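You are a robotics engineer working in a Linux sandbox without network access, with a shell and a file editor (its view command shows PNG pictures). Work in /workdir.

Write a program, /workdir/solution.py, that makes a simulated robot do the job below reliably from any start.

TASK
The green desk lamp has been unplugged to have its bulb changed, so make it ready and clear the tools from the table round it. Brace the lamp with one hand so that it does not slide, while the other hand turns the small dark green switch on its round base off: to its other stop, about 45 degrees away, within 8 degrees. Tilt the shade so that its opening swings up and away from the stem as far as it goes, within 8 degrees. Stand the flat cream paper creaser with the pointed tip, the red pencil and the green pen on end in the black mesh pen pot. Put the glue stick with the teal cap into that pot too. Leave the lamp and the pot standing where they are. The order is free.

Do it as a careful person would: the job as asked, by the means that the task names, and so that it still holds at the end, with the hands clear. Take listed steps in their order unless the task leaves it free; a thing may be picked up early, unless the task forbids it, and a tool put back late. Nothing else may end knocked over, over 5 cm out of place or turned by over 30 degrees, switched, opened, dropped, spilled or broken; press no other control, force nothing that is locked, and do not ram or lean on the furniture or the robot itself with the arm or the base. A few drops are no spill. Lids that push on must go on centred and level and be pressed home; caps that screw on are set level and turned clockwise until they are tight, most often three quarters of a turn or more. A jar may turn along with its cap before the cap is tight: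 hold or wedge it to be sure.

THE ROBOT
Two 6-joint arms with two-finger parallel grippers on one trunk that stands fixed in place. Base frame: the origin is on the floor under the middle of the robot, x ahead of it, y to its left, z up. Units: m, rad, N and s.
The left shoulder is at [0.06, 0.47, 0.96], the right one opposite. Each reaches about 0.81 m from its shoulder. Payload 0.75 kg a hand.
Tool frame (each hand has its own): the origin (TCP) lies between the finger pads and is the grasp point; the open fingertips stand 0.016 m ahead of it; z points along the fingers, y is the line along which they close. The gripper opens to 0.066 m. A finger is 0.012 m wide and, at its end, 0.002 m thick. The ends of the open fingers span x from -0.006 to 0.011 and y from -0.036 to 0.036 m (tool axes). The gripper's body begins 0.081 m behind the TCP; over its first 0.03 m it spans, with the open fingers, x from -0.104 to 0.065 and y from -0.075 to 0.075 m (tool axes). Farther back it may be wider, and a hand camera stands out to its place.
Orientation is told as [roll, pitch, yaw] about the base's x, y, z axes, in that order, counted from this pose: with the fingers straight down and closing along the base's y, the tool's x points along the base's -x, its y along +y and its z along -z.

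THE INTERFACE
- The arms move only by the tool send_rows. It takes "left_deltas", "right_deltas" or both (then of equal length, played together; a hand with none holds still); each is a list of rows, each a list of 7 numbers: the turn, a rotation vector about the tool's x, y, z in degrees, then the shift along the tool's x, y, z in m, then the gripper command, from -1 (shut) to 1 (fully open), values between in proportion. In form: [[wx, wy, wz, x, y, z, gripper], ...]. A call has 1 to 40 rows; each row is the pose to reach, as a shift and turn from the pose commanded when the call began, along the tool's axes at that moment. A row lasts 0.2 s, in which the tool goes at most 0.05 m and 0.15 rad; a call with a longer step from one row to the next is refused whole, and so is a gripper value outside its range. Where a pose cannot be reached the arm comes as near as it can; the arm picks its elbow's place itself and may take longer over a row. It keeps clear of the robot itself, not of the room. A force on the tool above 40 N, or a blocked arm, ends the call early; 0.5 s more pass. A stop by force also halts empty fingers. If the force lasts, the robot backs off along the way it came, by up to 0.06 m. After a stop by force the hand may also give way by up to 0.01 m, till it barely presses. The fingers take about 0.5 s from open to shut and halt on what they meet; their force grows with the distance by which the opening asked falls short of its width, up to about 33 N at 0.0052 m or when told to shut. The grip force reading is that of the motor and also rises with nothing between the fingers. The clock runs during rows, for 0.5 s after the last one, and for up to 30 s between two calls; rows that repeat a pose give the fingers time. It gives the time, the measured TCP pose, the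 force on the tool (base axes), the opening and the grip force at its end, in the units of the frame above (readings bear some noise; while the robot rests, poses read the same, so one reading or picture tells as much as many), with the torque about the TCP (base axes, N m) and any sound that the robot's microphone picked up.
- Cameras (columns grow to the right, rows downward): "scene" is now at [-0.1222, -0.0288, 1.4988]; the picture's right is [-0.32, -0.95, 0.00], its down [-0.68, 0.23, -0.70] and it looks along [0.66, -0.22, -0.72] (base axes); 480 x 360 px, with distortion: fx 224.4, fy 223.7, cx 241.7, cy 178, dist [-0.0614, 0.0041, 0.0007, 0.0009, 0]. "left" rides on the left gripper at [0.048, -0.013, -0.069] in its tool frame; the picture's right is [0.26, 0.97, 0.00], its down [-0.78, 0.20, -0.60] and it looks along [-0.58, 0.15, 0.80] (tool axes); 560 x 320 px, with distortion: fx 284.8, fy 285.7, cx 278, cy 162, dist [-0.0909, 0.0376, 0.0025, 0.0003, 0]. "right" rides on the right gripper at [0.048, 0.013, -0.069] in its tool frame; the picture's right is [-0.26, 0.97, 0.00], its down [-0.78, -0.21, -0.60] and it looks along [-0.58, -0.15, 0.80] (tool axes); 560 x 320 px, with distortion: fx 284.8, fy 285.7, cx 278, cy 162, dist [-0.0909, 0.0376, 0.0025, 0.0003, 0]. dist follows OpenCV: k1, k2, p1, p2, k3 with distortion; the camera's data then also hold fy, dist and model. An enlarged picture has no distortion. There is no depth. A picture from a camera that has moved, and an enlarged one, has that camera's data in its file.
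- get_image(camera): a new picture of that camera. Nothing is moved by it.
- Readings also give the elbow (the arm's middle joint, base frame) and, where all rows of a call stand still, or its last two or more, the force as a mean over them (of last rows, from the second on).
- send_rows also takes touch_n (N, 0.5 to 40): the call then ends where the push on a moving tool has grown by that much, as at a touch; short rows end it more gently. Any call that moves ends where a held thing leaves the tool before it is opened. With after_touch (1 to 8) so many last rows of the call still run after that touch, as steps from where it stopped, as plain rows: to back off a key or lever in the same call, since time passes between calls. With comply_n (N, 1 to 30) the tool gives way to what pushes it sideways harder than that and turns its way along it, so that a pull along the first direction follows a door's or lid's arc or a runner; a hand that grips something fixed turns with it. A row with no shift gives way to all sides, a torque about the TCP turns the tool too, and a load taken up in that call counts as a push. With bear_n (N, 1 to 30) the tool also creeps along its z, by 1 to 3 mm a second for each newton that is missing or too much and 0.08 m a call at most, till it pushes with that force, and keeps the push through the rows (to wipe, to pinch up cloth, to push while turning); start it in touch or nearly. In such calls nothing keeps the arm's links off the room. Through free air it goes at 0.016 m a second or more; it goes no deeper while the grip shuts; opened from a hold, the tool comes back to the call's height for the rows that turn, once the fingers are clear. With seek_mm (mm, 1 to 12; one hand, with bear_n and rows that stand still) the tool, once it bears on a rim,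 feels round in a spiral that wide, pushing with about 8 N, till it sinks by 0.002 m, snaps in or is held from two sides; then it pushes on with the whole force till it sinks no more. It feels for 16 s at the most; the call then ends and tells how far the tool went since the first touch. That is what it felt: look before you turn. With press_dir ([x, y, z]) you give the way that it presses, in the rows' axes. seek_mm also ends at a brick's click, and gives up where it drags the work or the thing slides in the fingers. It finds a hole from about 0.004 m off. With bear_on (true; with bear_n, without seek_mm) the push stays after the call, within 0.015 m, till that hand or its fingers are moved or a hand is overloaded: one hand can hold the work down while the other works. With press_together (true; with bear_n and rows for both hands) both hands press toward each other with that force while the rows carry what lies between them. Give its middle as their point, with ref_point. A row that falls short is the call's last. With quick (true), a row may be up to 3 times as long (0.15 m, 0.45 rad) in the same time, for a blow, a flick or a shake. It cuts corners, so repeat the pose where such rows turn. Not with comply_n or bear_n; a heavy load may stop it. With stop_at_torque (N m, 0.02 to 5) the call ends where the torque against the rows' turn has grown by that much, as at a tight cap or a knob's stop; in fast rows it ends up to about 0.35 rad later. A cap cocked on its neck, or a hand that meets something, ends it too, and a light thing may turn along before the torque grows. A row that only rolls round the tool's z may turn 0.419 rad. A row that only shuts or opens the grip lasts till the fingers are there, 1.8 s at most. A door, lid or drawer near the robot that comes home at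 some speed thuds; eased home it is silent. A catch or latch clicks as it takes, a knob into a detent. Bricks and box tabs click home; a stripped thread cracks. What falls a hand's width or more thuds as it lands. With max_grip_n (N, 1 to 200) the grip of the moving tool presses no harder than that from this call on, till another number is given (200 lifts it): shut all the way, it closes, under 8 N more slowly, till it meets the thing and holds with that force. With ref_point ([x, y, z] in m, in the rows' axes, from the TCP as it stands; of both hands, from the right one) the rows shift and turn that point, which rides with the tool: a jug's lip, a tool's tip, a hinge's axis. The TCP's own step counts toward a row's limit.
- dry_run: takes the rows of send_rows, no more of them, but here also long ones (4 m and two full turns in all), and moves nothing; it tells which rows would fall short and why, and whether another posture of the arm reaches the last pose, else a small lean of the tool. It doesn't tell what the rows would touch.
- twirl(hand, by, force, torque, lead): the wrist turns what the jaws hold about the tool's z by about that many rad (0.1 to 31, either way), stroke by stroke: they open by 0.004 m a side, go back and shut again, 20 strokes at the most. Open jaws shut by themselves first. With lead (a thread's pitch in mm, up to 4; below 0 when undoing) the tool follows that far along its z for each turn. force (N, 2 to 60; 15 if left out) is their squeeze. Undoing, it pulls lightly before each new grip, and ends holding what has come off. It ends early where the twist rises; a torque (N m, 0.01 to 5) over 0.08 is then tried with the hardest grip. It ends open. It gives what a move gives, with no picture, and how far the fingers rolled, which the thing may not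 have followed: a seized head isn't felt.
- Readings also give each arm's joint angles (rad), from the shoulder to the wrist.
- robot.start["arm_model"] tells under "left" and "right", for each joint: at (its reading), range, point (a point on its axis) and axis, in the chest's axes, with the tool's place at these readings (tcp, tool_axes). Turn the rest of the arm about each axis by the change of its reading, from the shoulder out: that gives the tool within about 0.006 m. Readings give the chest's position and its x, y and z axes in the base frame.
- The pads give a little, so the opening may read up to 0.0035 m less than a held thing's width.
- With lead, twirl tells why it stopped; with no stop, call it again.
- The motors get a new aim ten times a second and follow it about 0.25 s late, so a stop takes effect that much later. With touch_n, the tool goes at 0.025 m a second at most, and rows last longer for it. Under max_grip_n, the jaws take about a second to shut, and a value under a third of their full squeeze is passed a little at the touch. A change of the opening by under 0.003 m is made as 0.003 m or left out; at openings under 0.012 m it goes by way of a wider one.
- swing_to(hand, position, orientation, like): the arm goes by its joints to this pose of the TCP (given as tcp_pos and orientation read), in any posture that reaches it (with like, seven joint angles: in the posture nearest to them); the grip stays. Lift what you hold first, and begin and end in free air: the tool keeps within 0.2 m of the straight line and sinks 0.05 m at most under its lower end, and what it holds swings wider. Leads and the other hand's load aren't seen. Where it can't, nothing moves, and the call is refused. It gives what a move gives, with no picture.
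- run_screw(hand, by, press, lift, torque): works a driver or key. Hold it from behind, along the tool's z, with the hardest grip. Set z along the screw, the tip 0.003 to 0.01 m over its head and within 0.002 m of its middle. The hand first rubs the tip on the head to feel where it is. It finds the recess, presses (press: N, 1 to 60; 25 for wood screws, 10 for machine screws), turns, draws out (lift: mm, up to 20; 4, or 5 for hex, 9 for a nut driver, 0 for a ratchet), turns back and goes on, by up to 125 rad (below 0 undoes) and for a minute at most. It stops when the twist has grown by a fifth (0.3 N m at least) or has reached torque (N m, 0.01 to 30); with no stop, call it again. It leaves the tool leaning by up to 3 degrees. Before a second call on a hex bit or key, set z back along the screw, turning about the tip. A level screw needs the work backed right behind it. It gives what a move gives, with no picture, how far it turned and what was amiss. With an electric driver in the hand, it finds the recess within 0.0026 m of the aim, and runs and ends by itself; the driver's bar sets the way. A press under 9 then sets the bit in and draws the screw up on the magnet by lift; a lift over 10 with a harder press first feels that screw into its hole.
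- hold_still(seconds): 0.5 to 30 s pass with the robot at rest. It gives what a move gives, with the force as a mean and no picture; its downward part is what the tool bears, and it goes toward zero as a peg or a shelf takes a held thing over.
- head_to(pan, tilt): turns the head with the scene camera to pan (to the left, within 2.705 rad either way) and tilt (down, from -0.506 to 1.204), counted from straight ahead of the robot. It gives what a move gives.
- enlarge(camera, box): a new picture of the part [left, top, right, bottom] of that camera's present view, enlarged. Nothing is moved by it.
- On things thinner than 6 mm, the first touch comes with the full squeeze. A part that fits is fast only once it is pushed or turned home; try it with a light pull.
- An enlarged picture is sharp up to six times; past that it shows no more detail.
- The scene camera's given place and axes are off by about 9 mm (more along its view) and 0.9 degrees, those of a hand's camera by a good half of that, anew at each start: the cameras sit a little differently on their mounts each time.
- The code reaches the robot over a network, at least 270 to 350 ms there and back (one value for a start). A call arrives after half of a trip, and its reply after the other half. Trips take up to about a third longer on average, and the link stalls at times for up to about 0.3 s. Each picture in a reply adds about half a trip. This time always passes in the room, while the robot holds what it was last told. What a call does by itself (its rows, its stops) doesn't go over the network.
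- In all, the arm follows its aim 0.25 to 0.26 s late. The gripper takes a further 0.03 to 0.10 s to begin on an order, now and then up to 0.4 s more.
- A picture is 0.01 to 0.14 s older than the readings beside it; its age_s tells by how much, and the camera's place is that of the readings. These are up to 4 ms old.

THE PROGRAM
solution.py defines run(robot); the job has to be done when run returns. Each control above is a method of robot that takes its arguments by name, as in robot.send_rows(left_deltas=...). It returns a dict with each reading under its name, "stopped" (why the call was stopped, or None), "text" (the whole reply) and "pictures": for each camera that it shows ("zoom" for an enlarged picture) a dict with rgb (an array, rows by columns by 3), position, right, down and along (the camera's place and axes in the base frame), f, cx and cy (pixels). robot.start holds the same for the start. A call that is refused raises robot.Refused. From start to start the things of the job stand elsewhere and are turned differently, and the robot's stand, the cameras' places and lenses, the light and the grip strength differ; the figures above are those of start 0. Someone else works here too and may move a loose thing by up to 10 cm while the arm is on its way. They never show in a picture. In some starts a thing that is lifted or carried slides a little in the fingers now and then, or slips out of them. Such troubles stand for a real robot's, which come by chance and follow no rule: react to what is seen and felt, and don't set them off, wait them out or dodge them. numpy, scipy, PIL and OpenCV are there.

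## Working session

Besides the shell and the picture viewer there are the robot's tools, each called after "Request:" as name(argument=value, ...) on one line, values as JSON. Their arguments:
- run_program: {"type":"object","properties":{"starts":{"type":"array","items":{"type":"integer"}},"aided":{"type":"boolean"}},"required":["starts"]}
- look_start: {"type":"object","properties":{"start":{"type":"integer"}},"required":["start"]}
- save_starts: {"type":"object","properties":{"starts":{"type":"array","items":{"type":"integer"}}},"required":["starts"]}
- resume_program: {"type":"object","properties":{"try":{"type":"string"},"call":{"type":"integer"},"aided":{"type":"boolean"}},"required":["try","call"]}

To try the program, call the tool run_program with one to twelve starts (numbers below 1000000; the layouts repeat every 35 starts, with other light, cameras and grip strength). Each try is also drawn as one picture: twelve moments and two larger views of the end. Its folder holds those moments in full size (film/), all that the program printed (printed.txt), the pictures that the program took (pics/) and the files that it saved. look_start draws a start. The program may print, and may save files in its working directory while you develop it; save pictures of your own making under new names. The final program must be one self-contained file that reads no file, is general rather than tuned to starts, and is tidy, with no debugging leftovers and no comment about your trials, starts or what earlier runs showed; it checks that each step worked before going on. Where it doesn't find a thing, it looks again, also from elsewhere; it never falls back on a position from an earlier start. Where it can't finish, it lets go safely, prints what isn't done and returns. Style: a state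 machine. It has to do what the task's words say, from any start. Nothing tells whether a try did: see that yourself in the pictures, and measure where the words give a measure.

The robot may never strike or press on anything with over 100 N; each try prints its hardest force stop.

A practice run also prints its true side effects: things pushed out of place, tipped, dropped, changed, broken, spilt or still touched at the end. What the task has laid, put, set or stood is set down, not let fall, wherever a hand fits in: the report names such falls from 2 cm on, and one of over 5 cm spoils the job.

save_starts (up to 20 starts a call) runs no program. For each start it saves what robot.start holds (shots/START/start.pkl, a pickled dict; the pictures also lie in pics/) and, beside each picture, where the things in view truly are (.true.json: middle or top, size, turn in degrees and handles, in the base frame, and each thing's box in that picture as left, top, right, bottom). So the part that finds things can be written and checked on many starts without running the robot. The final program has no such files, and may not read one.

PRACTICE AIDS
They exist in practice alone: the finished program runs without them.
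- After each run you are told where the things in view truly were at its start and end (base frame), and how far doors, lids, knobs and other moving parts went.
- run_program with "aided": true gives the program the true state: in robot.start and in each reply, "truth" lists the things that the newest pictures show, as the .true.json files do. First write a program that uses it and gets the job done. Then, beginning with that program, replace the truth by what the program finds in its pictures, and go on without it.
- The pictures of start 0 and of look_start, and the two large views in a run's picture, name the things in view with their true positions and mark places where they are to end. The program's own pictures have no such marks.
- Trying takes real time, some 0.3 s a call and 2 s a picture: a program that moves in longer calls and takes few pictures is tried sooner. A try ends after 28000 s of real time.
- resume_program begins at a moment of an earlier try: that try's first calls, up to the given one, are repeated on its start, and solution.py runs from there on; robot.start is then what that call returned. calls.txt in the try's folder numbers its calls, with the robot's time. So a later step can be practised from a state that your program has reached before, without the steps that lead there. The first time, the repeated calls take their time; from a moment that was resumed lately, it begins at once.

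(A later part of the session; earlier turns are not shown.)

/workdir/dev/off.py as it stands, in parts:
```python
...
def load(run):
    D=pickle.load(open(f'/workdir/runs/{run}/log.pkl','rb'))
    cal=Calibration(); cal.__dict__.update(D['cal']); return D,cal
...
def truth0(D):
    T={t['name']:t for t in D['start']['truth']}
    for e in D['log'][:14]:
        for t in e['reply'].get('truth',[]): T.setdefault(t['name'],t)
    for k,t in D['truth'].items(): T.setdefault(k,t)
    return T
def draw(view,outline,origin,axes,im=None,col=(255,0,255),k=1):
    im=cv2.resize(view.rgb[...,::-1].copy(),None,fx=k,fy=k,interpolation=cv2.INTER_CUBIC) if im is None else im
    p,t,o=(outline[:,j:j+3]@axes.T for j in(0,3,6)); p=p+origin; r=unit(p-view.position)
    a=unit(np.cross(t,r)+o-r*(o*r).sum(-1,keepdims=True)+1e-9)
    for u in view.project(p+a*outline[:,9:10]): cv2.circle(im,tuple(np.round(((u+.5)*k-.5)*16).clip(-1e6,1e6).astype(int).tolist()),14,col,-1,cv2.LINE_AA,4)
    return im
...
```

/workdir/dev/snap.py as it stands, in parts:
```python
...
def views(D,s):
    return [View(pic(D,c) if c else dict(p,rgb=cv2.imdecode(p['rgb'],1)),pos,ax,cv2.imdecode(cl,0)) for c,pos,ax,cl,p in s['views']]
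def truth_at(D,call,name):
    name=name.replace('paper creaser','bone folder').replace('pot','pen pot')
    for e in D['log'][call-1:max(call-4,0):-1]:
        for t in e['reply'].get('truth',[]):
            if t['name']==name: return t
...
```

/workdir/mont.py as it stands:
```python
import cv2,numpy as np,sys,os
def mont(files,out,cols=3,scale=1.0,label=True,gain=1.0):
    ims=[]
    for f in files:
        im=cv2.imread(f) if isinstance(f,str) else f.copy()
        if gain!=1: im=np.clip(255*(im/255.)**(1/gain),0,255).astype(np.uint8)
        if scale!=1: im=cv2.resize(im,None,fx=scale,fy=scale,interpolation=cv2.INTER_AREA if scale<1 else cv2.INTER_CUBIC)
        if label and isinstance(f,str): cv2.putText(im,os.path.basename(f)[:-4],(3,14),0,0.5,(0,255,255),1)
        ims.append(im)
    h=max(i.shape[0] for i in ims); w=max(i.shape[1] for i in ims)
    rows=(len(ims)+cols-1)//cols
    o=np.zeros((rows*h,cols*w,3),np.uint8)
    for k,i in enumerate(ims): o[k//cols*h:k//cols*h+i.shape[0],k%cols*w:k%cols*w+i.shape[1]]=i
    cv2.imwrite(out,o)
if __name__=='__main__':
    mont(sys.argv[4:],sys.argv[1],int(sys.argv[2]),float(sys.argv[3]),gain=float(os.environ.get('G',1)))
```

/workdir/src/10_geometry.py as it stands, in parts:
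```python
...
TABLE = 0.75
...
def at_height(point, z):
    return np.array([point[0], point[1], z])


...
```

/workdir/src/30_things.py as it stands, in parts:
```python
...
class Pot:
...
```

```bash
cd /workdir; cat src/40_planning.py src/50_arm.py
```

```text
# ---------------------------------------------------------------- keeping clear

# No way may have less than the least gap. One that runs into a doubt counts as having a gap between the two.
LEAST_GAP, DOUBT_GAP = 0.002, 0.003
PLATFORM_FRONT, PLATFORM_TOP = 0.17, 0.835


def finger_balls(opening):
    """Balls (x, y, z, radius in tool axes) that fill the two fingers."""
    one = [(x, r, z, r) for z, r, xs in ((14, 2, (0.5, 6.5)), (7, 3, (-2, 8)), (-1, 4.5, (-4, 9.5)), (-11, 6.5, (-6, 11)),
                                         (-23, 9, (-9, 12)), (-36, 11, (-13, 15)), (-51, 12, (-19, 0, 19)),
                                         (-68, 12, (-11, 11))) for x in xs]
    one = np.array(one) / 1000 + [0, opening / 2, 0, 0]
    return np.r_[one, one * [1, -1, 1, 1]]


def finger_solids(opening):
    """Corners of two wedges that cover the fingers with a little to spare."""
    sections = np.array([(18, -4, 10, 4), (-20, -20, 18, 21), (-58, -35, 33, 28)]) / 1000
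    sections = np.concatenate([np.linspace(a, b, 6) for a, b in zip(sections, sections[1:])])
    wedge = np.array([(x, opening / 2 + y, z) for z, back, front, thick in sections for x in (back, front) for y in (-0.0025, thick)])
    return np.array([wedge, wedge * [1, -1, 1]])


def body_balls(side):
    """Balls that cover the rail, the two camera housings and the wrist with a little to spare."""
    rail = [(x, y, -88, 15) for x in (-12, 12) for y in np.linspace(-62, 62, 7)]
    housing = [(x, y, z, 19) for x, z in ((-77, -124), (-102, -113)) for y in (-12, 12)] + [(-48, 0, -130, 16)]
    camera = [(53, -13 * side, -82, 16), (33, -13 * side, -86, 9)]
    wrist = [(-6, 0, -120, 34), (0, 0, -160, 36), (0, 0, -200, 38)]
    return (np.array(rail + housing + camera + wrist) + [0, 0, 0, 3]) / 1000


def hand_balls(side, opening):
    return np.r_[finger_balls(opening), body_balls(side)]


def arm_balls(side, q, carried):
    """Centres and radii of the balls of a whole arm; carried are those that ride on the tool."""
    tcp, axes, elbow, forearm = forward(side, q)
    hand = tcp[:, None] + carried[:, :3] @ np.swapaxes(axes, 1, 2)
    lower = elbow[:, None] + np.linspace(0, 0.26, 7)[:, None] * forearm[:, None, :, 2]
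    upper = elbow[:, None] + np.array([0.2, 0.4, 0.6])[:, None] * (shoulder(side) - elbow)[:, None]
    return np.concatenate([hand, lower, upper], 1), np.r_[carried[:, 3], [0.05, 0.043, 0.041, 0.045, 0.055, 0.055, 0.047], [0.065] * 3]


def corner_distance(a, b):
    """Signed distance from a square corner, given the distances from its two faces."""
    return np.hypot(np.maximum(a, 0), np.maximum(b, 0)) + np.minimum(np.maximum(a, b), 0)


def cone_distance(start, end, start_radius, end_radius, points):
    """Signed distance of points from a solid cone with flat ends."""
    size = length(end - start)
    offset = points - start
    along = offset @ ((end - start) / size)
    radial = np.sqrt(np.maximum(np.einsum("...i,...i", offset, offset) - along ** 2, 0))
    flare = (end_radius - start_radius) / size
    side = (radial - start_radius - flare * np.clip(along, 0, size)) / np.hypot(1, flare)
    return corner_distance(side, np.maximum(-along, along - size))


def solids(cones):
    """Distance functions of cones."""
    return [partial(cone_distance, *cone) for cone in cones]


def table_distance(points):
    return points[..., 2] - TABLE


def platform_distance(points):
    return corner_distance(points[..., 0] - PLATFORM_FRONT, points[..., 2] - PLATFORM_TOP)


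def balls_distance(centres, radii, points):
    squares = (points ** 2).sum(-1)[..., None] - 2 * points @ centres.T + (centres ** 2).sum(-1)
    return (np.sqrt(np.maximum(squares, 0)) - radii).min(-1)


class Space:
    """The room that one arm has to move in.

    Obstacles, targets and doubts are distance functions. The working balls among the carried
    ones may touch the targets; doubts are kept clear of where that can be done.
    """

    def __init__(self, side, carried, obstacles, targets, doubts, working):
        self.side, self.carried, self.obstacles, self.targets, self.doubts = side, carried, obstacles, targets, doubts
        self.working = np.flatnonzero(working)

    def clearance(self, q):
        q = np.asarray(q)
        flat = q.reshape(-1, 6)
        gaps = [self.batch(flat[k:k + 400]) for k in range(0, len(flat), 400)]
        return np.concatenate(gaps or [np.zeros(0)]).reshape(q.shape[:-1])

    def batch(self, q):
        centres, radii = arm_balls(self.side, q, self.carried)

        def nearest(distances):
            return np.min([distance(centres) for distance in distances] + [np.ones(centres.shape[:2])], 0) - radii

        target, doubt = nearest(self.targets), nearest(self.doubts)
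        target[:, self.working] = 1.0
        hand = len(self.carried)
        own = length(centres[:, :hand] - shoulder(self.side) + 0.04 * UP) - radii[:hand] - 0.11
        doubt = np.maximum(doubt, DOUBT_GAP + 0.02 * doubt)
        return np.minimum(np.min([nearest(self.obstacles), target, doubt], (0, 2)), own.min(-1))

    def route(self, start, goal, risk=None, margin=0.025):
        """Waypoints from start to goal that keep the margin, or as much of it as the two ends allow."""
        ends = np.array([start, goal])
        at_ends = self.clearance(ends)

        def passable(a, b):
            q = np.linspace(a, b, 2 + int(travel(a, b) / 0.012))
            needed = np.min([gap - 0.003 + 0.1 * travel(q, end) for gap, end in zip(at_ends, ends)], 0)
            return np.all(self.clearance(q) > np.minimum(margin, needed))

        path = ends if passable(start, goal) else explore(start, goal, passable)
        return improve(path, passable, risk) if risk and travel(start, goal) > 0.08 else path


def explore(start, goal, passable):
    """A passable path, found by growing a tree from each end till the two meet."""
    rng = np.random.default_rng(0)
    trees = [[(start,)], [(goal,)]]
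    for attempt in range(1500):
        own, other = trees[attempt % 2], trees[1 - attempt % 2]
        aim = start + rng.uniform() * (goal - start) + rng.normal(size=6) * [0.3, 0.4, 0.4, 0.5, 0.5, 0.5]
        aim = np.clip(aim, JOINT_LOW, JOINT_HIGH)
        branch = min(own, key=lambda path: travel(path[-1], aim))
        aim = branch[-1] + (aim - branch[-1]) * min(1, rng.uniform(0.05, 0.3) / travel(branch[-1], aim))
        if not passable(branch[-1], aim):
            continue
        own.append(branch + (aim,))
        link = min(other, key=lambda path: travel(path[-1], aim))
        if passable(aim, link[-1]):
            path = list(own[-1] + link[::-1])[::1 - 2 * (attempt % 2)]
            short = [0]
            while short[-1] < len(path) - 1:
                short.append(next(k for k in range(len(path) - 1, short[-1], -1)
                                  if k == short[-1] + 1 or passable(path[short[-1]], path[k])))
            return np.array([path[k] for k in short])
    raise Trouble("there is no clear way for the arm")


def improve(path, passable, risk):
    """Bend a passable path so that it gets shorter and keeps to postures of little risk."""
    def cost(a, b, c):
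        return travel([a, b], [b, c]) @ (1 + risk(np.linspace([a, b], [b, c], 7)).mean(0))

    rng = np.random.default_rng(0)
    path = np.insert(path, np.arange(1, len(path)), (path[1:] + path[:-1]) / 2, 0)
    for k in rng.integers(1, len(path) - 1, 250 * (len(path) - 2)):
        before, old, after = path[k - 1:k + 2]
        new = old + rng.uniform(0, 0.4) * ((before + after) / 2 - old) + rng.uniform(0, 0.15) * rng.normal(size=6)
        new = np.clip(new, JOINT_LOW, JOINT_HIGH)
        if cost(before, new, after) < cost(before, old, after) - 0.002 and passable(before, new) and passable(new, after):
            path[k] = new
    return path


def travel(a, b):
    """About how far the hand's parts go between two postures."""
    return length((np.asarray(a) - b) * [0.55, 0.55, 0.42, 0.18, 0.22, 0.12])


def solve_line(side, tcps, axes):
    """Joint angles along rows of poses (..., n), and the least room that they leave to the limits."""
    q, room = inverse(side, tcps, np.broadcast_to(axes, tcps.shape + (3,)))
    smooth = np.abs(np.diff(q, axis=-2)).max((-1, -2), initial=0) < 1.0
    return q, np.where(smooth, room.min(-1), -1.0)


def merit(room, gap):
    """How good a way is, from the room to the joints' limits and the gap to the surroundings."""
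    good = (room > 0.02) & (gap > LEAST_GAP)
    ease = np.sqrt(ramp(room, 0, 0.3)) + 2 * np.sqrt(ramp(gap, LEAST_GAP, 0.02)) - 4 * np.sqrt(ramp(gap, DOUBT_GAP, LEAST_GAP))
    return np.where(good, ease, -np.inf)


def judge(side, tcps, axes, spaces, bonus=0.0, most=1500):
    """Joint angles and merit of many ways, each a few poses (ways, poses, 3) with a space for each pose."""
    q, room = solve_line(side, tcps, axes)
    hope = merit(room, 1.0) + bonus
    alive = np.argsort(-hope)[:min(most, np.isfinite(hope).sum())]
    gap = np.zeros(len(q))
    gap[alive] = 1.0
    for k, space in reversed(list(enumerate(spaces))):
        gap[alive] = np.minimum(gap[alive], space.clearance(q[alive, k]))
        alive = alive[gap[alive] > LEAST_GAP]
    return q, merit(room, gap) + bonus


# ---------------------------------------------------------------- moving

class Servo:
    """Learns how far from its command each joint comes to rest: its sag, less the friction in its way."""

    # For each joint, in mrad: the offset, the sag per N m of load, the friction, and the friction per N m.
    EXPECTED = [(0, 0, 2.5, 0), (-3.4, 2.9, 10.8, 1.2), (0, 0, 8.5, 0), (0, 20, 4, 0), (0, 5, 6, 0), (0, 0, 6, 0)]
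    SPREAD = [(2, 0, 1, 0), (3, 0.5, 2, 0.3), (2, 0.7, 2, 0), (5, 15, 2, 0), (2, 6, 2, 0), (4, 0, 2, 0)]
    DRIFT = [(3, 0, 1, 0), (4, 0, 2, 0), (4, 0, 1.5, 0), (9, 0, 1.5, 0), (4, 0, 1.5, 0), (8, 0, 1.5, 0)]

    def __init__(self, side):
        self.side, self.terms = side, np.array(self.EXPECTED) / 1000
        self.doubt = self.variances(self.SPREAD)

    @staticmethod
    def variances(spreads):
        return np.eye(4) * (np.array(spreads)[:, None] / 1000) ** 2

    def factors(self, q, direction):
        load = np.r_[0, joint_loads(self.side, q), 0]
        return np.c_[np.ones(6), load, -direction, -direction * np.abs(load)]

    def offset(self, q, direction):
        return (self.factors(q, direction) * self.terms).sum(1)

    def learn(self, q, direction, offset, distance):
        """A Kalman step for the joints that have just moved."""
        self.doubt += self.variances(self.DRIFT) * (0.02 + distance)
        factors = self.factors(q, direction) * np.abs(direction)[:, None]
        link = np.einsum("jab,jb->ja", self.doubt, factors)
        gain = link / ((link * factors).sum(1, keepdims=True) + 0.0012 ** 2)
        self.terms += gain * np.clip(offset - self.offset(q, direction), -0.015, 0.015)[:, None]
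        self.doubt -= gain[:, :, None] * link[:, None]


class Arm:
    """One arm, moved in calibrated joint angles with its sag and friction allowed for."""

    def __init__(self, rig, name):
        self.rig, self.name, self.side = rig, name, SIDES[name]
        self.servo = Servo(self.side)
        self.command, self.grip = self.read_joints(), 1.0
        self.way_out, self.anchored = [], False

    def read_joints(self):
        return np.delete(np.array(self.rig.state[self.name + "_joint angles"], float), 2)

    def joints(self):
        q = self.read_joints()
        return q + self.rig.calibration.joint_errors(self.side, q)

    def pose(self):
        return forward(self.side, self.joints())[:2]

    def opening(self):
        return self.rig.state[self.name + "_opening"]

    def balls(self):
        centres, radii = arm_balls(self.side, self.joints()[None], hand_balls(self.side, self.opening()))
        return centres[0], radii

    def distance(self):
        """The distance function of this arm as it stands, with a margin."""
        centres, radii = self.balls()
        return partial(balls_distance, centres, radii + 0.012)

    def follow(self, waypoints, speed=0.2, free=True):
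        """Go through waypoints, easing in and out, and let the joints relax there.

        Free means that the arm touches nothing, so that the servo can learn from the move.
        """
        waypoints = np.array(waypoints)
        marks = np.r_[0, np.cumsum(travel(waypoints[1:], waypoints[:-1]) + 1e-9)]
        count = int(np.ceil(1.5 * marks[-1] / (0.2 * speed)))
        ease = np.linspace(0, 1, count + 2)[1:]
        path = np.stack([np.interp(marks[-1] * ease ** 2 * (3 - 2 * ease), marks, q) for q in waypoints.T], -1)
        commands, turning_point, direction = [], waypoints[0], np.zeros(6)
        for q in path:
            moved = np.abs(q - turning_point) > 0.002
            direction = np.where(moved, np.sign(q - turning_point), direction)
            turning_point = np.where(moved, q, turning_point)
            commands.append(self.command_for(q, direction))
        self.send(commands + [commands[-1], commands[-1], self.command_for(path[-1], 0.25 * direction)])
        if free and travel(path[-1], HOME) > 0.1:
            self.servo.learn(path[-1], direction, self.read_joints() - commands[-1], marks[-1])

    def command_for(self, q, direction):
        return q - self.rig.calibration.joint_errors(self.side, q) - self.servo.offset(q, direction)

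    def send(self, commands):
        """Play joint commands as rows of tool poses."""
        fine = []
        for a, b in zip([self.command] + commands[:-1], commands):
            (p, q), (r, s) = forward(self.side, [a, b])[:2]
            steps = max(length(q - p) / 0.045, length(turn_vector(r.T @ s)) / 0.135, 1e-3)
            fine.extend(np.linspace(a, b, 1 + int(np.ceil(steps)))[1:])
        for k in range(0, len(fine), 40):
            origin, origin_axes = forward(self.side, self.command)[:2]
            tcps, axes = forward(self.side, fine[k:k + 40])[:2]
            rows = np.c_[np.degrees(turn_vector(origin_axes.T @ axes)), (tcps - origin) @ origin_axes, np.full(len(tcps), self.grip)]
            reply = self.rig.call("send_rows", **{self.name + "_deltas": rows.tolist()})
            self.command = fine[k:k + 40][-1]
            if reply["stopped"]:
                self.command, self.anchored = self.command_for(self.joints(), np.zeros(6)), False
                raise Trouble(f"the {self.name} arm was stopped: {reply['stopped']}")

    def anchor(self):
        """Command the home pose outright, so that the rows count from a known pose."""
        tcp, axes = forward(self.side, HOME)[:2]
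        reply = self.rig.call("swing_to", hand=self.name, position=tcp.tolist(), like=np.insert(HOME, 2, 0).tolist(),
                              orientation=Rotation.from_matrix(axes @ FINGERS_DOWN).as_euler("xyz").tolist())
        self.anchored = not reply["stopped"]
        self.command = HOME if self.anchored else self.command_for(self.joints(), np.zeros(6))

    def settle(self, goal, tolerance=0.0015):
        """Nudge the arm until the tool rests at this posture."""
        for _ in range(3):
            if length(self.pose()[0] - forward(self.side, goal)[0]) < tolerance:
                break
            self.follow([self.joints(), goal])

    def line(self, tcp, axes=None, speed=0.08, settle=False, free=True):
        """Move the tool straight to a pose."""
        start, start_axes = self.pose()
        axes = start_axes if axes is None else axes
        share = np.linspace(0, 1, 9)[:, None]
        q, room = solve_line(self.side, start + share * (tcp - start),
                             start_axes @ turn(share * turn_vector(start_axes.T @ axes)))
        if room < -0.06:
            raise Trouble(f"the {self.name} arm can't go that way")
        self.follow(q, speed, free)
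        if settle:
            self.settle(q[-1])

    def press_along(self, postures, speed=0.03):
        """Go through postures against a resistance, adding to each aim what the arm lags by, within bounds."""
        aim, lag = self.joints(), 0
        for q in postures:
            self.follow([aim, q + lag], speed, free=False)
            aim = q + lag
            lag = (aim - self.joints()) * min(1, 0.022 / travel(aim, self.joints()))

    def holds(self):
        return self.grip == -1 and self.opening() > EMPTY

    def back_off(self):
        """Take the noted way out from among the things."""
        while self.way_out:
            self.line(self.pose()[0] + self.way_out.pop(0), free=False)

    def set_opening(self, opening):
        self.grip = float(np.clip(2 * opening / MAX_OPENING - 1, -1, 1))
        self.send([self.command] * 4)


class Rig:
    """The robot with its latest readings, its cameras and their calibration."""

    def __init__(self, robot):
        self.robot, self.state = robot, robot.start
        self.calibration = Calibration()
        self.arms = {name: Arm(self, name) for name in SIDES}
        self.overview, self.table = None, None
        for name, side in SIDES.items():
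            picture = robot.start["pictures"][name]
            axes = Rotation.from_euler("xyz", robot.start[name + "_orientation"]).as_matrix() @ FINGERS_DOWN
            self.calibration.mount[side] = (axes.T @ (picture["position"] - np.array(robot.start[name + "_tcp_pos"])),
                                            axes.T @ camera_axes(picture))

    def call(self, control, **arguments):
        try:
            reply = getattr(self.robot, control)(**arguments)
        except self.robot.Refused as refusal:
            raise Trouble(f"{control} was refused: {refusal}") from refusal
        if "clock" in reply:
            self.state = reply
        return reply

    def picture(self, camera):
        return self.call("get_image", camera=camera)["pictures"][camera]

    def arm_solids(self, arms):
        corners = unit(np.array(combinations(*[[-1, 0, 1]] * 3)).T + 1e-9)
        return [centre + 1.05 * radius * corners for arm in arms for centre, radius in zip(*arm.balls())]

    def close_up(self, points, least=84):
        """An enlarged scene picture that holds these points."""
        view = self.calibration.scene_view(self.overview)
        pixels = view.project(np.reshape(points, (-1, 3)))
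        width = min(max(least, *(np.ptp(pixels, axis=0) * [1, 4 / 3])), view.size[0])
        half = np.array([width / 2, width * 3 / 8])
        middle = np.clip((pixels.min(0) + pixels.max(0)) / 2, half, view.size - half)
        box = np.round(np.r_[middle - half, middle + half]).astype(int).tolist()
        picture = self.call("enlarge", camera="scene", box=box)["pictures"]["zoom"]
        return self.calibration.scene_view(picture).hide(self.arm_solids(self.arms.values()))

    def tiles(self, xs, ys):
        """Enlarged pictures of the table between these lines."""
        return [self.close_up([(x, y, TABLE) for x in depth for y in (width[0] - 0.015, width[1] + 0.015)])
                for depth in zip(xs, xs[1:]) for width in zip(ys, ys[1:])]

    def map_table(self):
        self.call("head_to", pan=0.0, tilt=0.85)
        self.overview = self.picture("scene")
        self.table = TableMap(self.tiles([0.19, 0.44, 0.8], [-0.53, -0.26, 0.01, 0.28, 0.55]))

    def hand_look(self, arm):
        """A hand picture; where it shows enough of the table, it also refines the calibration."""
        picture, q = self.picture(arm.name), arm.read_joints()
        clear = View(picture, *self.calibration.camera_in_tool(arm.side)).hide(finger_solids(arm.opening())).clear
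        self.calibration.register(arm.side, q, picture, clear, self.table, self.overview)
        others = [other for other in self.arms.values() if other is not arm]
        return View(picture, *self.calibration.hand_pose(arm.side, q), clear).hide(self.arm_solids(others))
```

```bash
cd /workdir; cat src/60_plans.py; cat dev/off.py
```

```text
# ---------------------------------------------------------------- planning the steps

ATTITUDES = np.r_[leaning(0.0, 0.0, np.radians(np.arange(0, 360, 15))),
                  leaning(*np.radians(combinations(np.arange(0, 360, 15), np.arange(15, 106, 15), np.arange(0, 360, 22.5))))]
YAWS = np.radians(np.arange(0, 360, 20))
# The shut fingers' ends, finely, for working out where they touch a thing.
PUSHER = np.array([(3.5 - 0.08 * depth + way * (3 - 0.09 * depth), 0, 16 - depth, 1.6 + 0.38 * depth)
                   for depth in np.arange(1.5, 28, 2.5) for way in (-1, 1)]) / 1000
# Where along the part to push, how far the aim may be off, how far to go past the stop,
# and pairs of an offset along the hinge and how far the fingers reach past the aim.
PUSHES = {"switch": (0.029, 0.0035, np.radians(9), [(0, 0.002), (0, 0.011)]),
          "shade": (0.085, 0.007, np.radians(4), [(offset, 0.002) for offset in (-0.03, -0.015, 0, 0.015, 0.03)])}
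# How far back the hand waits, and by how much the fingers are wider than a thing when they come and when they go.
HOVER, COMING, GOING = 0.055, 0.021, 0.014


class Plan(SimpleNamespace):
    """A way for one arm: at least the arm, joint angles q of its main poses, and its merit."""


def best_plans(arm, q, merits, count=1, **more):
    """The best few ways that differ from each other."""
    order, plans = np.argsort(-merits)[:np.isfinite(merits).sum()], []
    while len(order) and len(plans) < count:
        k = order[0]
        plans.append(Plan(arm=arm, q=q[k], merit=merits[k], **{name: values[k] for name, values in more.items()}))
        order = order[travel(q[order, -1], q[k, -1]) > 0.06]
    return plans


def best_of(plans, failure):
    if not plans:
        raise Trouble(failure)
    return max(plans, key=lambda plan: plan.merit)


def hand_for(grip, centre, tool_axes):
    """The hand's pose that has a tool at this pose, raised if the fingertips would be in the table."""
    axes = tool_axes @ np.swapaxes(grip[1], -1, -2)
    tcp = centre - np.einsum("...ij,...j->...i", axes, grip[0])
    lowest = tcp[..., 2] + (axes[..., 2, :] @ FINGERTIP_CORNERS.T).min(-1)
    return tcp + np.multiply.outer(np.maximum(TABLE - lowest, 0), UP), axes


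class Desk:
    """What is known of the things on the table, and the plans that follow from it."""

    def __init__(self, rig):
        self.rig, self.arms = rig, list(rig.arms.values())
        self.lamp, self.pot, self.tools = Lamp(), Pot(), the_tools()
        self.table, self.background, self.clutter = None, None, None
        self.footholds = np.zeros((0, 3))

    def other(self, arm):
        return self.arms[1 - self.arms.index(arm)]

    def tool_cones(self, place, but=None):
        return [cone for tool in self.tools if tool.place == place and tool is not but for cone in tool.cones()]

    def space(self, arm, opening=None, tool=None, grip=None, lamp=None, targets=(), touching=False, alone=False):
        """The room for an arm. A tool is left out of it, and is carried if its pose in the grip is given.

        If touching, the fingertips and that tool may touch the table; they may always touch the targets.
        If alone, the other arm will be out of the way. Till the clutter is known, all things get a wide berth.
        """
        hand = hand_balls(arm.side, arm.opening() if opening is None else opening)
        carried = hand if grip is None else np.r_[hand, tool.balls(*grip)]
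        cones = (self.lamp.cones() if lamp is None else lamp) + self.tool_cones("table", tool)
        obstacles = solids(cones if self.clutter else grown(cones, 0.025)) + [self.pot.wall_distance, platform_distance]
        obstacles += [self.other(arm).distance()] * (not alone) + [table_distance] * (not touching)
        doubts = solids(self.tool_cones("pot", tool))
        doubts += [self.clutter.distance if self.clutter else lambda points: points[..., 2] - TABLE - Clutter.HEIGHT]
        working = np.r_[hand[:, 2] > -0.015, np.ones(len(carried) - len(hand), bool)]
        return Space(arm.side, carried, obstacles, solids(targets) + [table_distance] * touching, doubts, working)

    def plan_look(self, arm, target, distance, direction):
        """A posture from which the hand's camera sees a point, about along a direction."""
        position, lens_axes = self.rig.calibration.camera_in_tool(arm.side)
        rays = ATTITUDES @ lens_axes @ unit([0.0, -0.2, 1])
        tcps = target - distance * rays - ATTITUDES @ position
        strain = travel(inverse(arm.side, tcps, ATTITUDES)[0], HOME)
        q, merits = judge(arm.side, tcps[:, None], ATTITUDES[:, None], [self.space(arm, MAX_OPENING)], 5 * rays @ unit(direction) - strain, 400)
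        return best_of(best_plans(arm, q, merits), "there is no place to look from")

    def hidden(self, arm, q, points):
        """The share of these points that the arm in each posture hides from the scene camera."""
        centres, radii = arm_balls(arm.side, q, body_balls(arm.side))
        offsets = centres - self.rig.table.position
        along = offsets @ unit(points - self.rig.table.position).T
        return (length(offsets)[..., None] ** 2 - along ** 2 < radii[:, None] ** 2).any(1).mean(1)

    # The lamp

    def brace_plans(self, arm, part):
        """Ways to take the stem between the fingers, out of the part's way: low for the switch, high for the shade."""
        origin, lamp_axes = self.lamp.frame()
        heights, towards, tilt, roll = combinations(np.arange(0.08, 0.24, 0.025), np.radians(np.arange(0, 360, 12)),
                                                    np.radians([50, 60, 70, 80, 90]), [0, np.pi])
        stem = np.stack([np.interp(1000 * heights, Lamp.STEM[:, 2], column) for column in Lamp.STEM.T], -1) / 1000
        axes = leaning(towards, tilt, roll)
        tcps = origin + stem @ lamp_axes.T - axes @ [0.0035, 0, 0.002]
        tcps = np.stack([tcps - back * axes[..., 2] for back in (HOVER, HOVER / 2, 0)], 1)
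        swept = [cone for angle in np.linspace(0, self.lamp.angles[part], 3, endpoint=False) for cone in self.lamp.part_cones(part, angle)]
        space = self.space(arm, 0.045, lamp=self.lamp.cones() + swept)
        q, merits = judge(arm.side, tcps, axes[:, None], [space] * 3, {"switch": -6, "shade": 8}[part] * heights)
        return best_plans(arm, q, merits, 40, tcps=tcps, axes=axes)

    def touch_points(self, part, angle, axes, offsets, overlaps):
        """TCPs at which shut fingers, coming from behind, just touch a part at an angle; and the way they push."""
        pivot, part_axes = self.lamp.part_frame(part, angle)
        hinge = self.lamp.hinge(part)
        way = unit(np.cross(part_axes[:, 2], hinge))
        aims = pivot + PUSHES[part][0] * part_axes[:, 2] + offsets @ [hinge, np.cross(hinge, way)]
        tcps = aims - axes @ FINGERTIP + overlaps[:, None] * axes[..., 2] - 0.08 * way
        tips, surfaces = PUSHER[:, :3] @ np.swapaxes(axes, 1, 2), solids(self.lamp.part_cones(part, angle))
        for _ in range(12):
            gap = np.min([surface(tcps[:, None] + tips) - PUSHER[:, 3] for surface in surfaces], (0, 2))
            tcps = tcps + gap[:, None] * way
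        return tcps, way

    def push_path(self, part, axes, offsets, overlaps, count):
        """TCPs from a hover to just behind a part, and on with it to its stop."""
        angles = np.linspace(self.lamp.angles[part], -PUSHES[part][2], count)
        touches, ways = zip(*[self.touch_points(part, angle, axes, offsets, overlaps) for angle in angles])
        behind = touches[0] - 2 * PUSHES[part][1] * ways[0]
        return np.stack([behind - HOVER * axes[..., 2], behind, *touches], 1), angles

    def push_plans(self, arm, part):
        """Ways to push a part to its stop that meet it squarely and forgive a small error of aim."""
        reach, error, _, aims = PUSHES[part]
        pivot, part_axes = self.lamp.part_frame(part)
        attitudes = ATTITUDES[inverse(arm.side, pivot + reach * part_axes[:, 2], ATTITUDES)[1] > -0.15]
        attitude, aim = combinations(np.arange(len(attitudes)), np.arange(len(aims)))
        axes, offsets, overlaps = attitudes[attitude], np.array(aims)[aim] * [1, 0], np.array(aims)[aim, 1]
        tcps, angles = self.push_path(part, axes, offsets, overlaps, 3)
        rest = self.lamp.base_cones() + self.lamp.stem_cones() + self.lamp.part_cones("shade" if part == "switch" else "switch")
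        spaces = [self.space(arm, 0.0, lamp=rest, targets=self.lamp.part_cones(part, angle)) for angle in np.r_[angles[[0, 0]], angles]]
        q, merits = judge(arm.side, tcps, axes[:, None], spaces, most=4000)
        alive = np.flatnonzero(np.isfinite(merits))
        slopes = []
        for k, angle in enumerate(angles):
            for miss in error * np.array([(1, 0), (-1, 0), (0, 1), (0, -1)]):
                moved, way = self.touch_points(part, angle, axes[alive], offsets[alive] + miss, overlaps[alive])
                slopes.append(np.abs((moved - tcps[alive, k + 2]) @ way) / error)
        merits[alive] -= np.where(np.max(slopes, 0) < 2, 1.5 * np.max(slopes, 0) + 2.5 * np.mean(slopes, 0), np.inf)
        return best_plans(arm, q, merits, 25, axes=axes, offsets=offsets, overlaps=overlaps)

    def plan_braced_push(self, part):
        """A way for one arm to hold the lamp and one for the other to push the part."""
        pairs = []
        for arm in self.arms:
            holder = self.other(arm)
            pushes = self.push_plans(arm, part)
            for brace in self.brace_plans(holder, part) if pushes else []:
                centres, radii = arm_balls(holder.side, brace.q[-1:], hand_balls(holder.side, 0.012))
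                for push in pushes:
                    balls = arm_balls(arm.side, push.q, hand_balls(arm.side, 0.0))
                    gap = (balls_distance(centres[0], radii, balls[0]) - balls[1]).min() - 0.012
                    if gap > LEAST_GAP:
                        pairs.append(Plan(brace=brace, push=push, merit=0.6 * brace.merit + push.merit + merit(1.0, gap)))
        return best_of(pairs, f"the hands can't get at the {part} together")

    # The tools

    def grips(self, tool):
        """Poses in the hand that a tool can be taken with as it stands or lies, and a bonus for each."""
        centre, axes = (part[0] for part in tool.resting(np.zeros((1, 3)), tool.upright()))
        if tool.upright():
            towards, tilt, roll = combinations(np.radians(np.arange(0, 360, 15)), np.radians([0, 15, 30]), [0, np.pi])
            hand_axes = leaning(towards, tilt, roll)
            tcps = centre + tool.holds.max() * UP - hand_axes @ [0.0035, 0, 0.008]
        else:
            hold, tilt, roll = combinations(tool.holds, np.radians([-45, -30, -15, 0, 15, 30, 45]), [0, np.pi])
            hand_axes = leaning(0 * tilt, tilt, roll)
            tcps = centre + np.outer(hold, [1, 0, 0]) - hand_axes @ PADS
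            tcps[:, 2] = TABLE + max(0.0, tool.thickness / 2 - 0.007) - (hand_axes[:, 2] @ FINGERTIP_CORNERS.T).min(1)
        return relative(tcps, hand_axes, centre, axes), -0.5 * np.abs(tilt)

    def table_ways(self, arm, tool, grip, centre, tool_axes, bonus):
        """Ways from a hover down to a tool on the table and up with it, for many grips or for many poses."""
        tcps, axes = hand_for(grip, centre, tool_axes)
        tcps = np.stack([tcps - HOVER * axes[..., 2], tcps - HOVER / 2 * axes[..., 2], tcps, tcps + 0.03 * UP, tcps + 0.06 * UP], 1)
        spaces = [self.space(arm, tool.width + COMING, tool, touching=True, alone=True)] * 3
        spaces += [self.space(arm, tool.width, tool, alone=True)] * 2
        return judge(arm.side, tcps, axes[:, None], spaces, bonus)

    def plan_lift(self, arm, tool, grip):
        """Steps that take a gripped tool up, first sideways if the cord hangs over it or the table's edge is near."""
        tcp, axes = arm.pose()
        slides = np.r_[[np.zeros(3)], ring(0.005 * UP, 0.02, 8), ring(0.005 * UP, 0.04, 8)]
        tcps = tcp + np.multiply.outer([0.6, 1, 1, 1, 1], slides).swapaxes(0, 1) + np.outer([0, 0, 0.02, 0.04, 0.06], UP)
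        q, merits = judge(arm.side, tcps, axes, [self.space(arm, None, tool, grip, touching=True)] * 5, -18 * length(slides))
        best = np.argmax(merits - 0.3 * self.drop_risk(arm, grip, q[:, -1]))
        return [slides[best], 0.055 * UP] if best else [0.06 * UP]

    def insert_plans(self, arm, tool, grip, finely=False, drop=0.005, near=None):
        """The best way to lower a held tool into the pot, the end that is farther from the fingers first."""
        down = grip[1][:, 0] * np.sign((grip[0] - PADS) @ grip[1][:, 0])
        foot = grip[0] + tool.length / 2 * down
        rings = ((0.0, 1), (0.009, 6), (0.018, 12), (0.025, 12)) if finely else ((0.0, 1), (0.018, 6))
        places = np.concatenate([ring(0, radius, count) for radius, count in rings])
        leans = np.r_[[np.eye(3)], turn(ring(0, 0.16, 6))] if finely else np.eye(3)[None]
        place, lean, spin = combinations(np.arange(len(places)), np.arange(len(leans)), np.radians(np.arange(0, 360, 15)))
        axes = leans[lean] @ about_z(spin) @ Rotation.align_vectors(-UP, down)[0].as_matrix()
        feet, upward = self.pot.centre + places[place] + (Pot.FLOOR + drop) * UP, leans[lean][..., 2]
        tcps = (feet - axes @ foot)[:, None] + np.array([Pot.HEIGHT + 0.022, 0.08, 0.04, 0])[:, None] * upward[:, None]
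        tcps = np.concatenate([tcps, tcps[:, -1:], tcps[:, -1:] + 0.04 * unit(UP - axes[:, None, :, 2])], 1)
        hovers = inverse(arm.side, tcps[:, 0], axes)[0]
        bonus = -2 * self.hidden(arm, hovers, np.concatenate([ring(self.pot.centre + z * UP, 0.03, 4) for z in (0.02, 0.1, 0.15)]))
        if tool.stands:
            bonus += 1.6 * ramp(length(places[place]), 0, 0.018) - 1.0 - 0.5 * (lean > 0)
        else:
            bonus += 2 * (upward * axes[..., 2])[:, :2].sum(1)
        if near is not None:
            bonus -= 6 * travel(hovers, near)
        spaces = [self.space(arm, tool.width, tool, grip, touching=True)] * 4 + [self.space(arm, tool.width + GOING, tool)] * 2
        q, merits = judge(arm.side, tcps, axes[:, None], spaces, bonus, 1200)
        return best_plans(arm, q, merits - 30 * drop, tcps=tcps, axes=axes, feet=feet, upward=upward)

    def gentlest_insert(self, arm, tool, grip, **options):
        """Ways into the pot that set the tool on its floor, or else as near to it as the fingers can get."""
        for drop in (0.005, 0.017, 0.035)[:1 + 2 * tool.stands]:
            plans = self.insert_plans(arm, tool, grip, drop=drop, **options)
            if plans:
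                break
        return plans

    def inward(self, points):
        """How far points are behind the table's front edge, which is only known to be before where things have lain."""
        ahead = points[..., None, :] - self.footholds
        return (ahead[..., 0] - 0.2 * np.abs(ahead[..., 1])).max(-1) + 0.015

    def drop_risk(self, arm, grip, q):
        """How bad it would be to lose a held tool in these postures: it is safest low over the table, well behind its edge."""
        tcp, axes, _, _ = forward(arm.side, q)
        centre = tcp + axes @ grip[0]
        return 8 * ramp(self.inward(centre), 0.13, 0.0) ** 2 + 2 * ramp(centre[..., 2] - TABLE, 0.08, 0.3)

    def free_poses(self, tool):
        """Poses for a tool on bare wood, away from the edge and from the other things, with a bonus for each."""
        trials = np.array(combinations(np.arange(0.24, 0.66, 0.025), np.arange(-0.4, 0.42, 0.025), YAWS)).T
        centres, axes = tool.resting(trials, tool.upright())
        points = centres[:, None] + np.linspace(-0.5, 0.5, 7)[:, None] * tool.length * axes[:, None, :, 0]
        own = self.table.unmasked().hide([cone_corners(*cone) for cone in grown(tool.cones(), 0.008)])
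        bare = cv2.morphologyEx((self.table.wood | (own.clear == 0)).astype(np.uint8), cv2.MORPH_CLOSE, np.ones((7, 7), np.uint8))
        cells = self.table.cell(points)
        room = PIXEL * cv2.distanceTransform(bare, cv2.DIST_L2, 3)[cells[..., 0], cells[..., 1]]
        others = solids(self.lamp.cones() + self.pot.cones() + self.tool_cones("table", tool))
        room = np.min([room, self.inward(points)] + [distance(points) for distance in others], (0, 2)) - tool.width / 2
        return centres[room > 0.015], axes[room > 0.015], 25 * np.minimum(room[room > 0.015], 0.05) - 1.25

    def plan_put_down(self, arm, tool, grip, takers=()):
        """A way to lay a held tool down: nearby, or where one of the takers (arm, grip, merit) can go on with it."""
        centres, axes, bonus = self.free_poses(tool)
        if takers:
            onward = np.max([self.table_ways(taker, tool, its_grip, centres, axes, bonus)[1] + worth for taker, its_grip, worth in takers], 0)
            bonus = onward.reshape(-1, len(YAWS)).max(1).repeat(len(YAWS)) if tool.upright() else onward
        else:
            bonus = bonus - 5 * length(centres - arm.pose()[0])
        q, merits = self.table_ways(arm, tool, grip, centres, axes, bonus)
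        return best_plans(arm, q, merits, centre=centres, tool_axes=axes)

    def plan_grasp(self, tool):
        """A grasp from which the tool can go into the pot; its takers are those who do that if this arm can't."""
        (grip_centres, grip_axes), bonus = self.grips(tool)
        grips = list(zip(grip_centres, grip_axes))
        direct, grasps, takers = [], [], []
        for arm in self.arms:
            known = {}
            worth = np.full(len(grips), -np.inf)
            for k, grip in enumerate(grips if length(self.pot.centre - shoulder(arm.side)) < 0.85 else []):
                key = tuple(np.round(np.r_[500 * grip[0], 20 * grip[1][:, 0]]).astype(int))
                if key not in known:
                    known[key] = max([plan.merit for plan in self.gentlest_insert(arm, tool, grip)], default=-np.inf)
                worth[k] = known[key]
            q, merits = self.table_ways(arm, tool, (grip_centres, grip_axes), tool.centre, tool.axes, bonus)
            direct += best_plans(arm, q, merits + worth, grip=grips, takers=[()] * len(grips))
            grasps += best_plans(arm, q, merits, 3, grip=grips)
            best_by_tilt = [np.where(bonus == level, worth, -np.inf).argmax() for level in np.unique(bonus[np.isfinite(worth)])]
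            takers += [(arm, grips[k], worth[k] + bonus[k]) for k in best_by_tilt]
        if takers and max([plan.merit for plan in direct], default=0) < 3:
            for grasp in grasps:
                direct += [Plan(**dict(vars(grasp), takers=takers, merit=min(grasp.merit, 3) + put.merit - 7.5))
                           for put in self.plan_put_down(grasp.arm, tool, grasp.grip, takers)]
        return best_of(direct, f"there is no way to get the {tool.name} into the pot")
import sys,glob,pickle,time; sys.path.insert(0,'/workdir')
from mont import mont
exec('\n'.join(open(f).read() for f in sorted(glob.glob('/workdir/src/[1-9]*.py'))))
np.set_printoptions(precision=3,suppress=True,linewidth=200)
def load(run):
    D=pickle.load(open(f'/workdir/runs/{run}/log.pkl','rb'))
    cal=Calibration(); cal.__dict__.update(D['cal']); return D,cal
def rq(e,h): return np.delete(np.array(e['state'][h+'_joint angles']),2)
def hand_pics(D):
    for k,e in enumerate(D['log']):
        if e['control']=='get_image' and e['kw']['camera'] in SIDES: h=e['kw']['camera']; yield k,e,h,e['reply']['pictures'][h]
def recal(run,verbose=True):
    """replay calibration offline"""
    D,old=load(run); cal=Calibration(); cal.mount=old.mount
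    T=TableMap([cal.scene_view(t) for t in D['tiles']]); done=set(); V=[]; prev=None; msg=[]
    for k,e,h,p in hand_pics(D):
        s=SIDES[h]; q=rq(e,h)
        if s not in done: cal.fit_fingertips(s,[p]); done.add(s)
        if prev is not None and np.abs(q-prev).max()<1e-3: continue
        prev=q
        clear=View(p,*cal.camera_in_tool(s)).hide(finger_solids(e['state'][h+'_opening'])).clear
        b=forward(s,q+cal.joint_errors(s,q))[0]
        ok=cal.register(s,q,p,clear,T,D['overview']); a=forward(s,q+cal.joint_errors(s,q))[0]
        msg.append(f"{h[0]}:{length(a-b)*1000:.1f}" if ok else h[0]+':FAIL'); V.append((s,q,p,clear,cal.play[s].copy(),ok))
    if verbose: print(run,' '.join(msg))
    return D,cal,[View(p,*cal.hand_pose(s,q,None,pl),c) for s,q,p,c,pl,ok in V]
def cached():
    C=pickle.load(open('/workdir/dev/recal.pkl','rb'))
    for r,(c,V) in C.items():
        D,cal=load(r); cal.__dict__.update(c)
        yield r,D,cal,[View(*v) for v in V]
def truth0(D):
    T={t['name']:t for t in D['start']['truth']}
    for e in D['log'][:14]:
        for t in e['reply'].get('truth',[]): T.setdefault(t['name'],t)
    for k,t in D['truth'].items(): T.setdefault(k,t)
    return T
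def draw(view,outline,origin,axes,im=None,col=(255,0,255),k=1):
    im=cv2.resize(view.rgb[...,::-1].copy(),None,fx=k,fy=k,interpolation=cv2.INTER_CUBIC) if im is None else im
    p,t,o=(outline[:,j:j+3]@axes.T for j in(0,3,6)); p=p+origin; r=unit(p-view.position)
    a=unit(np.cross(t,r)+o-r*(o*r).sum(-1,keepdims=True)+1e-9)
    for u in view.project(p+a*outline[:,9:10]): cv2.circle(im,tuple(np.round(((u+.5)*k-.5)*16).clip(-1e6,1e6).astype(int).tolist()),14,col,-1,cv2.LINE_AA,4)
    return im
def crop(im,view,p,size,out=240,k=1):
    u=(view.project(np.array(p))+.5)*k-.5; s=size*view.focal[0]*k/max((p-view.position)@view.axes[:,2],.01)
    return cv2.warpAffine(im,np.float32([[2*s/out,0,u[0]-s],[0,2*s/out,u[1]-s]]),(out,out),flags=cv2.INTER_LINEAR|cv2.WARP_INVERSE_MAP)
def zooms(D,cal): return [cal.scene_view(e['reply']['pictures']['zoom']) for e in D['log'] if e['control']=='enlarge']
def drawlamp(v,L,k=1):
    im=draw(v,L.BODY,*L.frame(),k=k)
    for p in L.OUTLINES: draw(v,L.OUTLINES[p],*L.part_frame(p),im,k=k)
    return im
def showclutter(M,C):
    h=(C.taken*np.arange(1,C.taken.shape[2]+1)).max(2)*5; h=cv2.resize(h.astype(np.float32),M.rgb.shape[1::-1],interpolation=cv2.INTER_NEAREST)
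    im=(M.rgb[...,::-1]*.6).astype(np.uint8); col=cv2.applyColorMap((h*1.5).clip(0,255).astype(np.uint8),cv2.COLORMAP_JET); im[h>0]=col[h>0]
    return im[::-1,::-1][60:660,100:-50]
```

```bash
cd /workdir/dev; grep -n ' pot ' ../runs/016_start31/notes.txt | sed 's/  */ /g'; rm -f ../v/a.png; python3 -c "
from snap import *
D,cal=load('016_start31')
S=[s for s in D['snap'] if s['kind']=='pot']
ims=[]
for s in [S[1]]+[s for s in S if s['call']==275][:1]:
    v=views(D,s)[0]
    im=(255*(v.rgb[...,::-1]/255.)**.7).astype(np.uint8)
    im=draw(v,Pot.OUTLINE,s['found']['centre'],np.eye(3),im)
    ims.append(im[::-1,::-1][150:650,200:1000])
mont(ims,'/workdir/v/a.png',1)
"
```

```text
4:#16 pot True [468,146,750] [0.187 1. ] T[463,152,799] y88 t0
28:#37 pot True [462,154,750] [0.201 1. ] T[463,152,799] y88 t0
60:#61 pot True [462,154,750] [0.198 1. ] T[463,152,799] y88 t0
86:#77 pot True [462,154,750] [0.22 1. ] T[463,152,799] y88 t0
93:#82 pot True [461,154,750] [0.246 0.86 ] T[463,152,799] y88 t0
104:#92 pot True [462,155,750] [0.159 1. ] T[463,152,799] y88 t0
145:#124 pot True [463,157,750] [0.16 1. ] T[463,152,799] y88 t0
189:#160 pot True [463,157,750] [0.157 1. ] T[463,152,799] y88 t0
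214:#174 pot True [463,157,750] [0.184 1. ] T[463,152,799] y88 t0
220:#178 pot True [462,155,750] [0.209 0.93 ] T[463,152,799] y88 t0
231:#188 pot True [463,158,750] [0.155 1. ] T[463,152,799] y88 t0
266:#213 pot True [463,158,750] [0.157 1. ] T[463,152,799] y88 t0
291:#230 pot True [464,155,750] [0.166 1. ] T[463,152,799] y88 t0
297:#234 pot True [463,156,750] [0.18 1. ] T[463,152,799] y88 t0
308:#244 pot True [463,156,750] [0.146 1. ] T[463,152,799] y88 t0
338:#261 pot True [463,155,750] [0.172 1. ] T[463,152,799] y88 t0
344:#265 pot True [463,155,750] [0.201 0.88 ] T[463,152,799] y88 t0
355:#275 pot True [546,95,750] [0.204 1. ] T[463,152,799] y88 t0
371:#283 pot True [546,95,750] [0.203 1. ] T[463,152,799] y88 t0
412:#304 pot True [545,95,750] [0.201 1. ] T[463,152,799] y88 t0
434:#316 pot True [546,96,750] [0.173 1. ] T[470,148,799] y85 t0
448:#321 pot True [547,96,750] [0.171 1. ] T[470,148,799] y85 t0
463:#329 pot True [546,97,750] [0.173 1. ] T[470,148,799] y85 t0
501:#349 pot True [546,96,750] [0.177 1. ] T[470,148,799] y85 t0
515:#354 pot True [547,96,750] [0.175 1. ] T[470,148,799] y85 t0
529:#359 pot True [546,96,750] [0.176 1. ] T[470,148,799] y85 t0
543:#366 pot True [546,96,750] [0.174 1. ] T[470,148,799] y85 t0
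574:#382 pot True [545,96,750] [0.183 1. ] T[470,148,799] y85 t0
588:#387 pot True [545,96,750] [0.178 1. ] T[470,148,799] y85 t0
602:#392 pot True [546,96,750] [0.18 1. ] T[470,148,799] y85 t0
616:#397 pot True [545,96,750] [0.18 1. ] T[470,148,799] y85 t0
630:#404 pot True [546,96,750] [0.178 1. ] T[470,148,799] y85 t0
667:#424 pot True [546,96,750] [0.177 1. ] T[470,148,799] y85 t0
681:#429 pot True [546,96,750] [0.178 1. ] T[470,148,799] y85 t0
695:#434 pot True [546,96,750] [0.178 1. ] T[470,148,799] y85 t0
709:#439 pot True [546,96,750] [0.175 1. ] T[470,148,799] y85 t0
723:#446 pot True [546,96,750] [0.177 1. ] T[470,148,799] y85 t0
754:#462 pot True [546,96,750] [0.176 1. ] T[470,148,799] y85 t0
768:#467 pot True [546,96,750] [0.178 1. ] T[470,148,799] y85 t0
782:#472 pot True [545,96,750] [0.174 1. ] T[470,148,799] y85 t0
```

View /workdir/v/a.png

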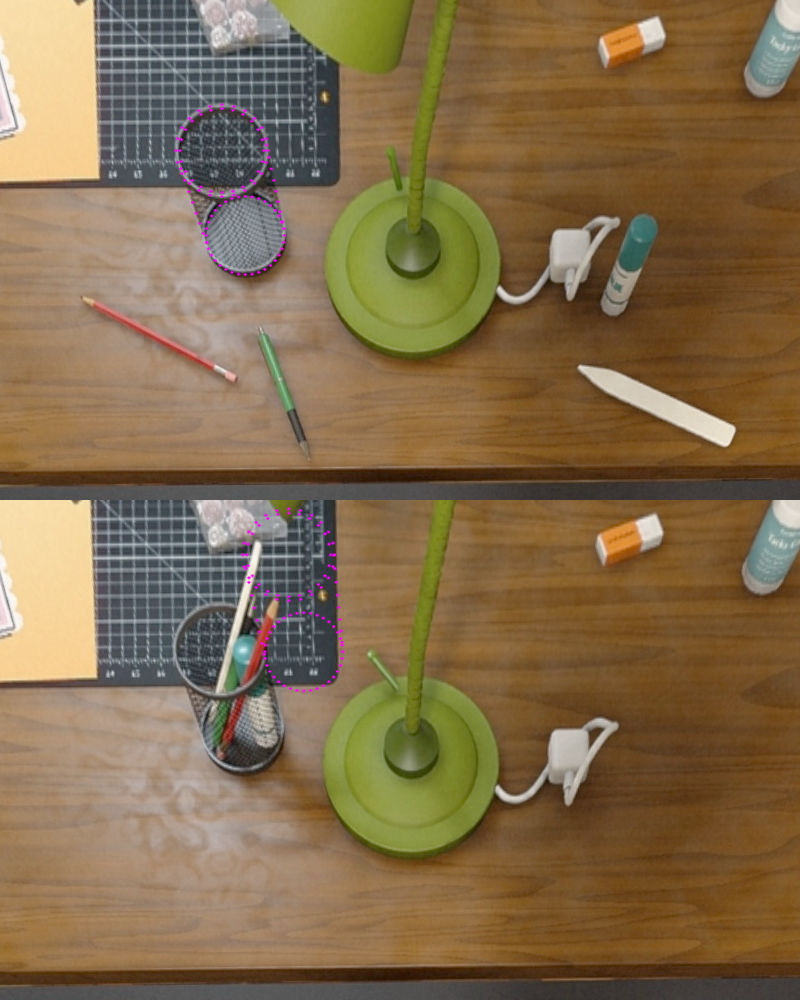

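```bash
cd /workdir/dev; cat > pot3.py <<'EOF'
from snap import *
import os
C=[]
for r in sorted(glob.glob('/workdir/runs/01[2456]_*')):
    r=os.path.basename(r)
    try: D,cal=load(r)
    except Exception as e: print(r,e); continue
    S=[s for s in D['snap'] if s['kind']=='pot']
    near=[s for s in D['snap'] if s['kind']=='table' and s['name']=='pencil']
    offs=[x['found']['centre']-np.array(truth0(D)['pencil']['centre']) for x in near[:2]]
    n=0
    for k,s in enumerate(S):
        t=truth_at(D,s['call'],'pot')
        if not t or (k>1 and k%2) or k>26: continue
        off=offs[min(k,1)]*[1,1,0]
        v=views(D,s)[0]; kind='table' if s['views'][0][0] is None else 'close'
        C.append((r,s['call'],kind,k,(dict(v.picture,rgb=cv2.imencode('.jpg',v.rgb,[1,97])[1]),v.position,v.axes,cv2.imencode('.png',v.clear)[1]),at_height(t['centre'],TABLE)+off)); n+=1
    seen=set()
    for s in D['snap']:
        if s['kind']=='inpot' and len(s['views'])==2 and s['views'][1][0] not in seen and s['views'][1][0]:
            seen.add(s['views'][1][0]); t=truth_at(D,s['call'],'pot')
            if not t or len(seen)>5: continue
            v=views(D,s)[1]
            C.append((r,s['call'],'hand',9,(dict(v.picture,rgb=cv2.imencode('.jpg',v.rgb,[1,97])[1]),v.position,v.axes,cv2.imencode('.png',v.clear)[1]),at_height(t['centre'],TABLE)+offs[1]*[1,1,0])); n+=1
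    print(r,n,flush=True)
pickle.dump(C,open('pot3.pkl','wb'))
EOF
time python3 pot3.py | tr '\n' ' '; ls -la pot3.pkl
```

```text
012_start0 18 012_start1 14 012_start2 18 012_start3 14 012_start4 16 012_start5 16 012_start6 14 012_start7 16 014_start10 15 014_start12 14 014_start13 [Errno 2] No such file or directory: '/workdir/runs/014_start13/log.pkl' 014_start14 14 014_start16 14 014_start17 17 014_start18 14 014_start19 [Errno 2] No such file or directory: '/workdir/runs/014_start19/log.pkl' 014_start20 16 014_start34 [Errno 2] No such file or directory: '/workdir/runs/014_start34/log.pkl' 014_start8 [Errno 2] No such file or directory: '/workdir/runs/014_start8/log.pkl' 014_start9 [Errno 2] No such file or directory: '/workdir/runs/014_start9/log.pkl' 015_start13 14 015_start19 15 015_start21 16 015_start24 19 015_start34 15 015_start8 14 015_start9 15 016_start22 14 016_start23 15 016_start24 13 016_start25 14 016_start28 15 016_start29 15 016_start31 20 016_start32 15 016_start33 14 -rw-r--r-- 1 agent agent 65501925 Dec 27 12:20 pot3.pkl
real	0m10.637s
user	0m8.686s
sys	0m1.499s
```

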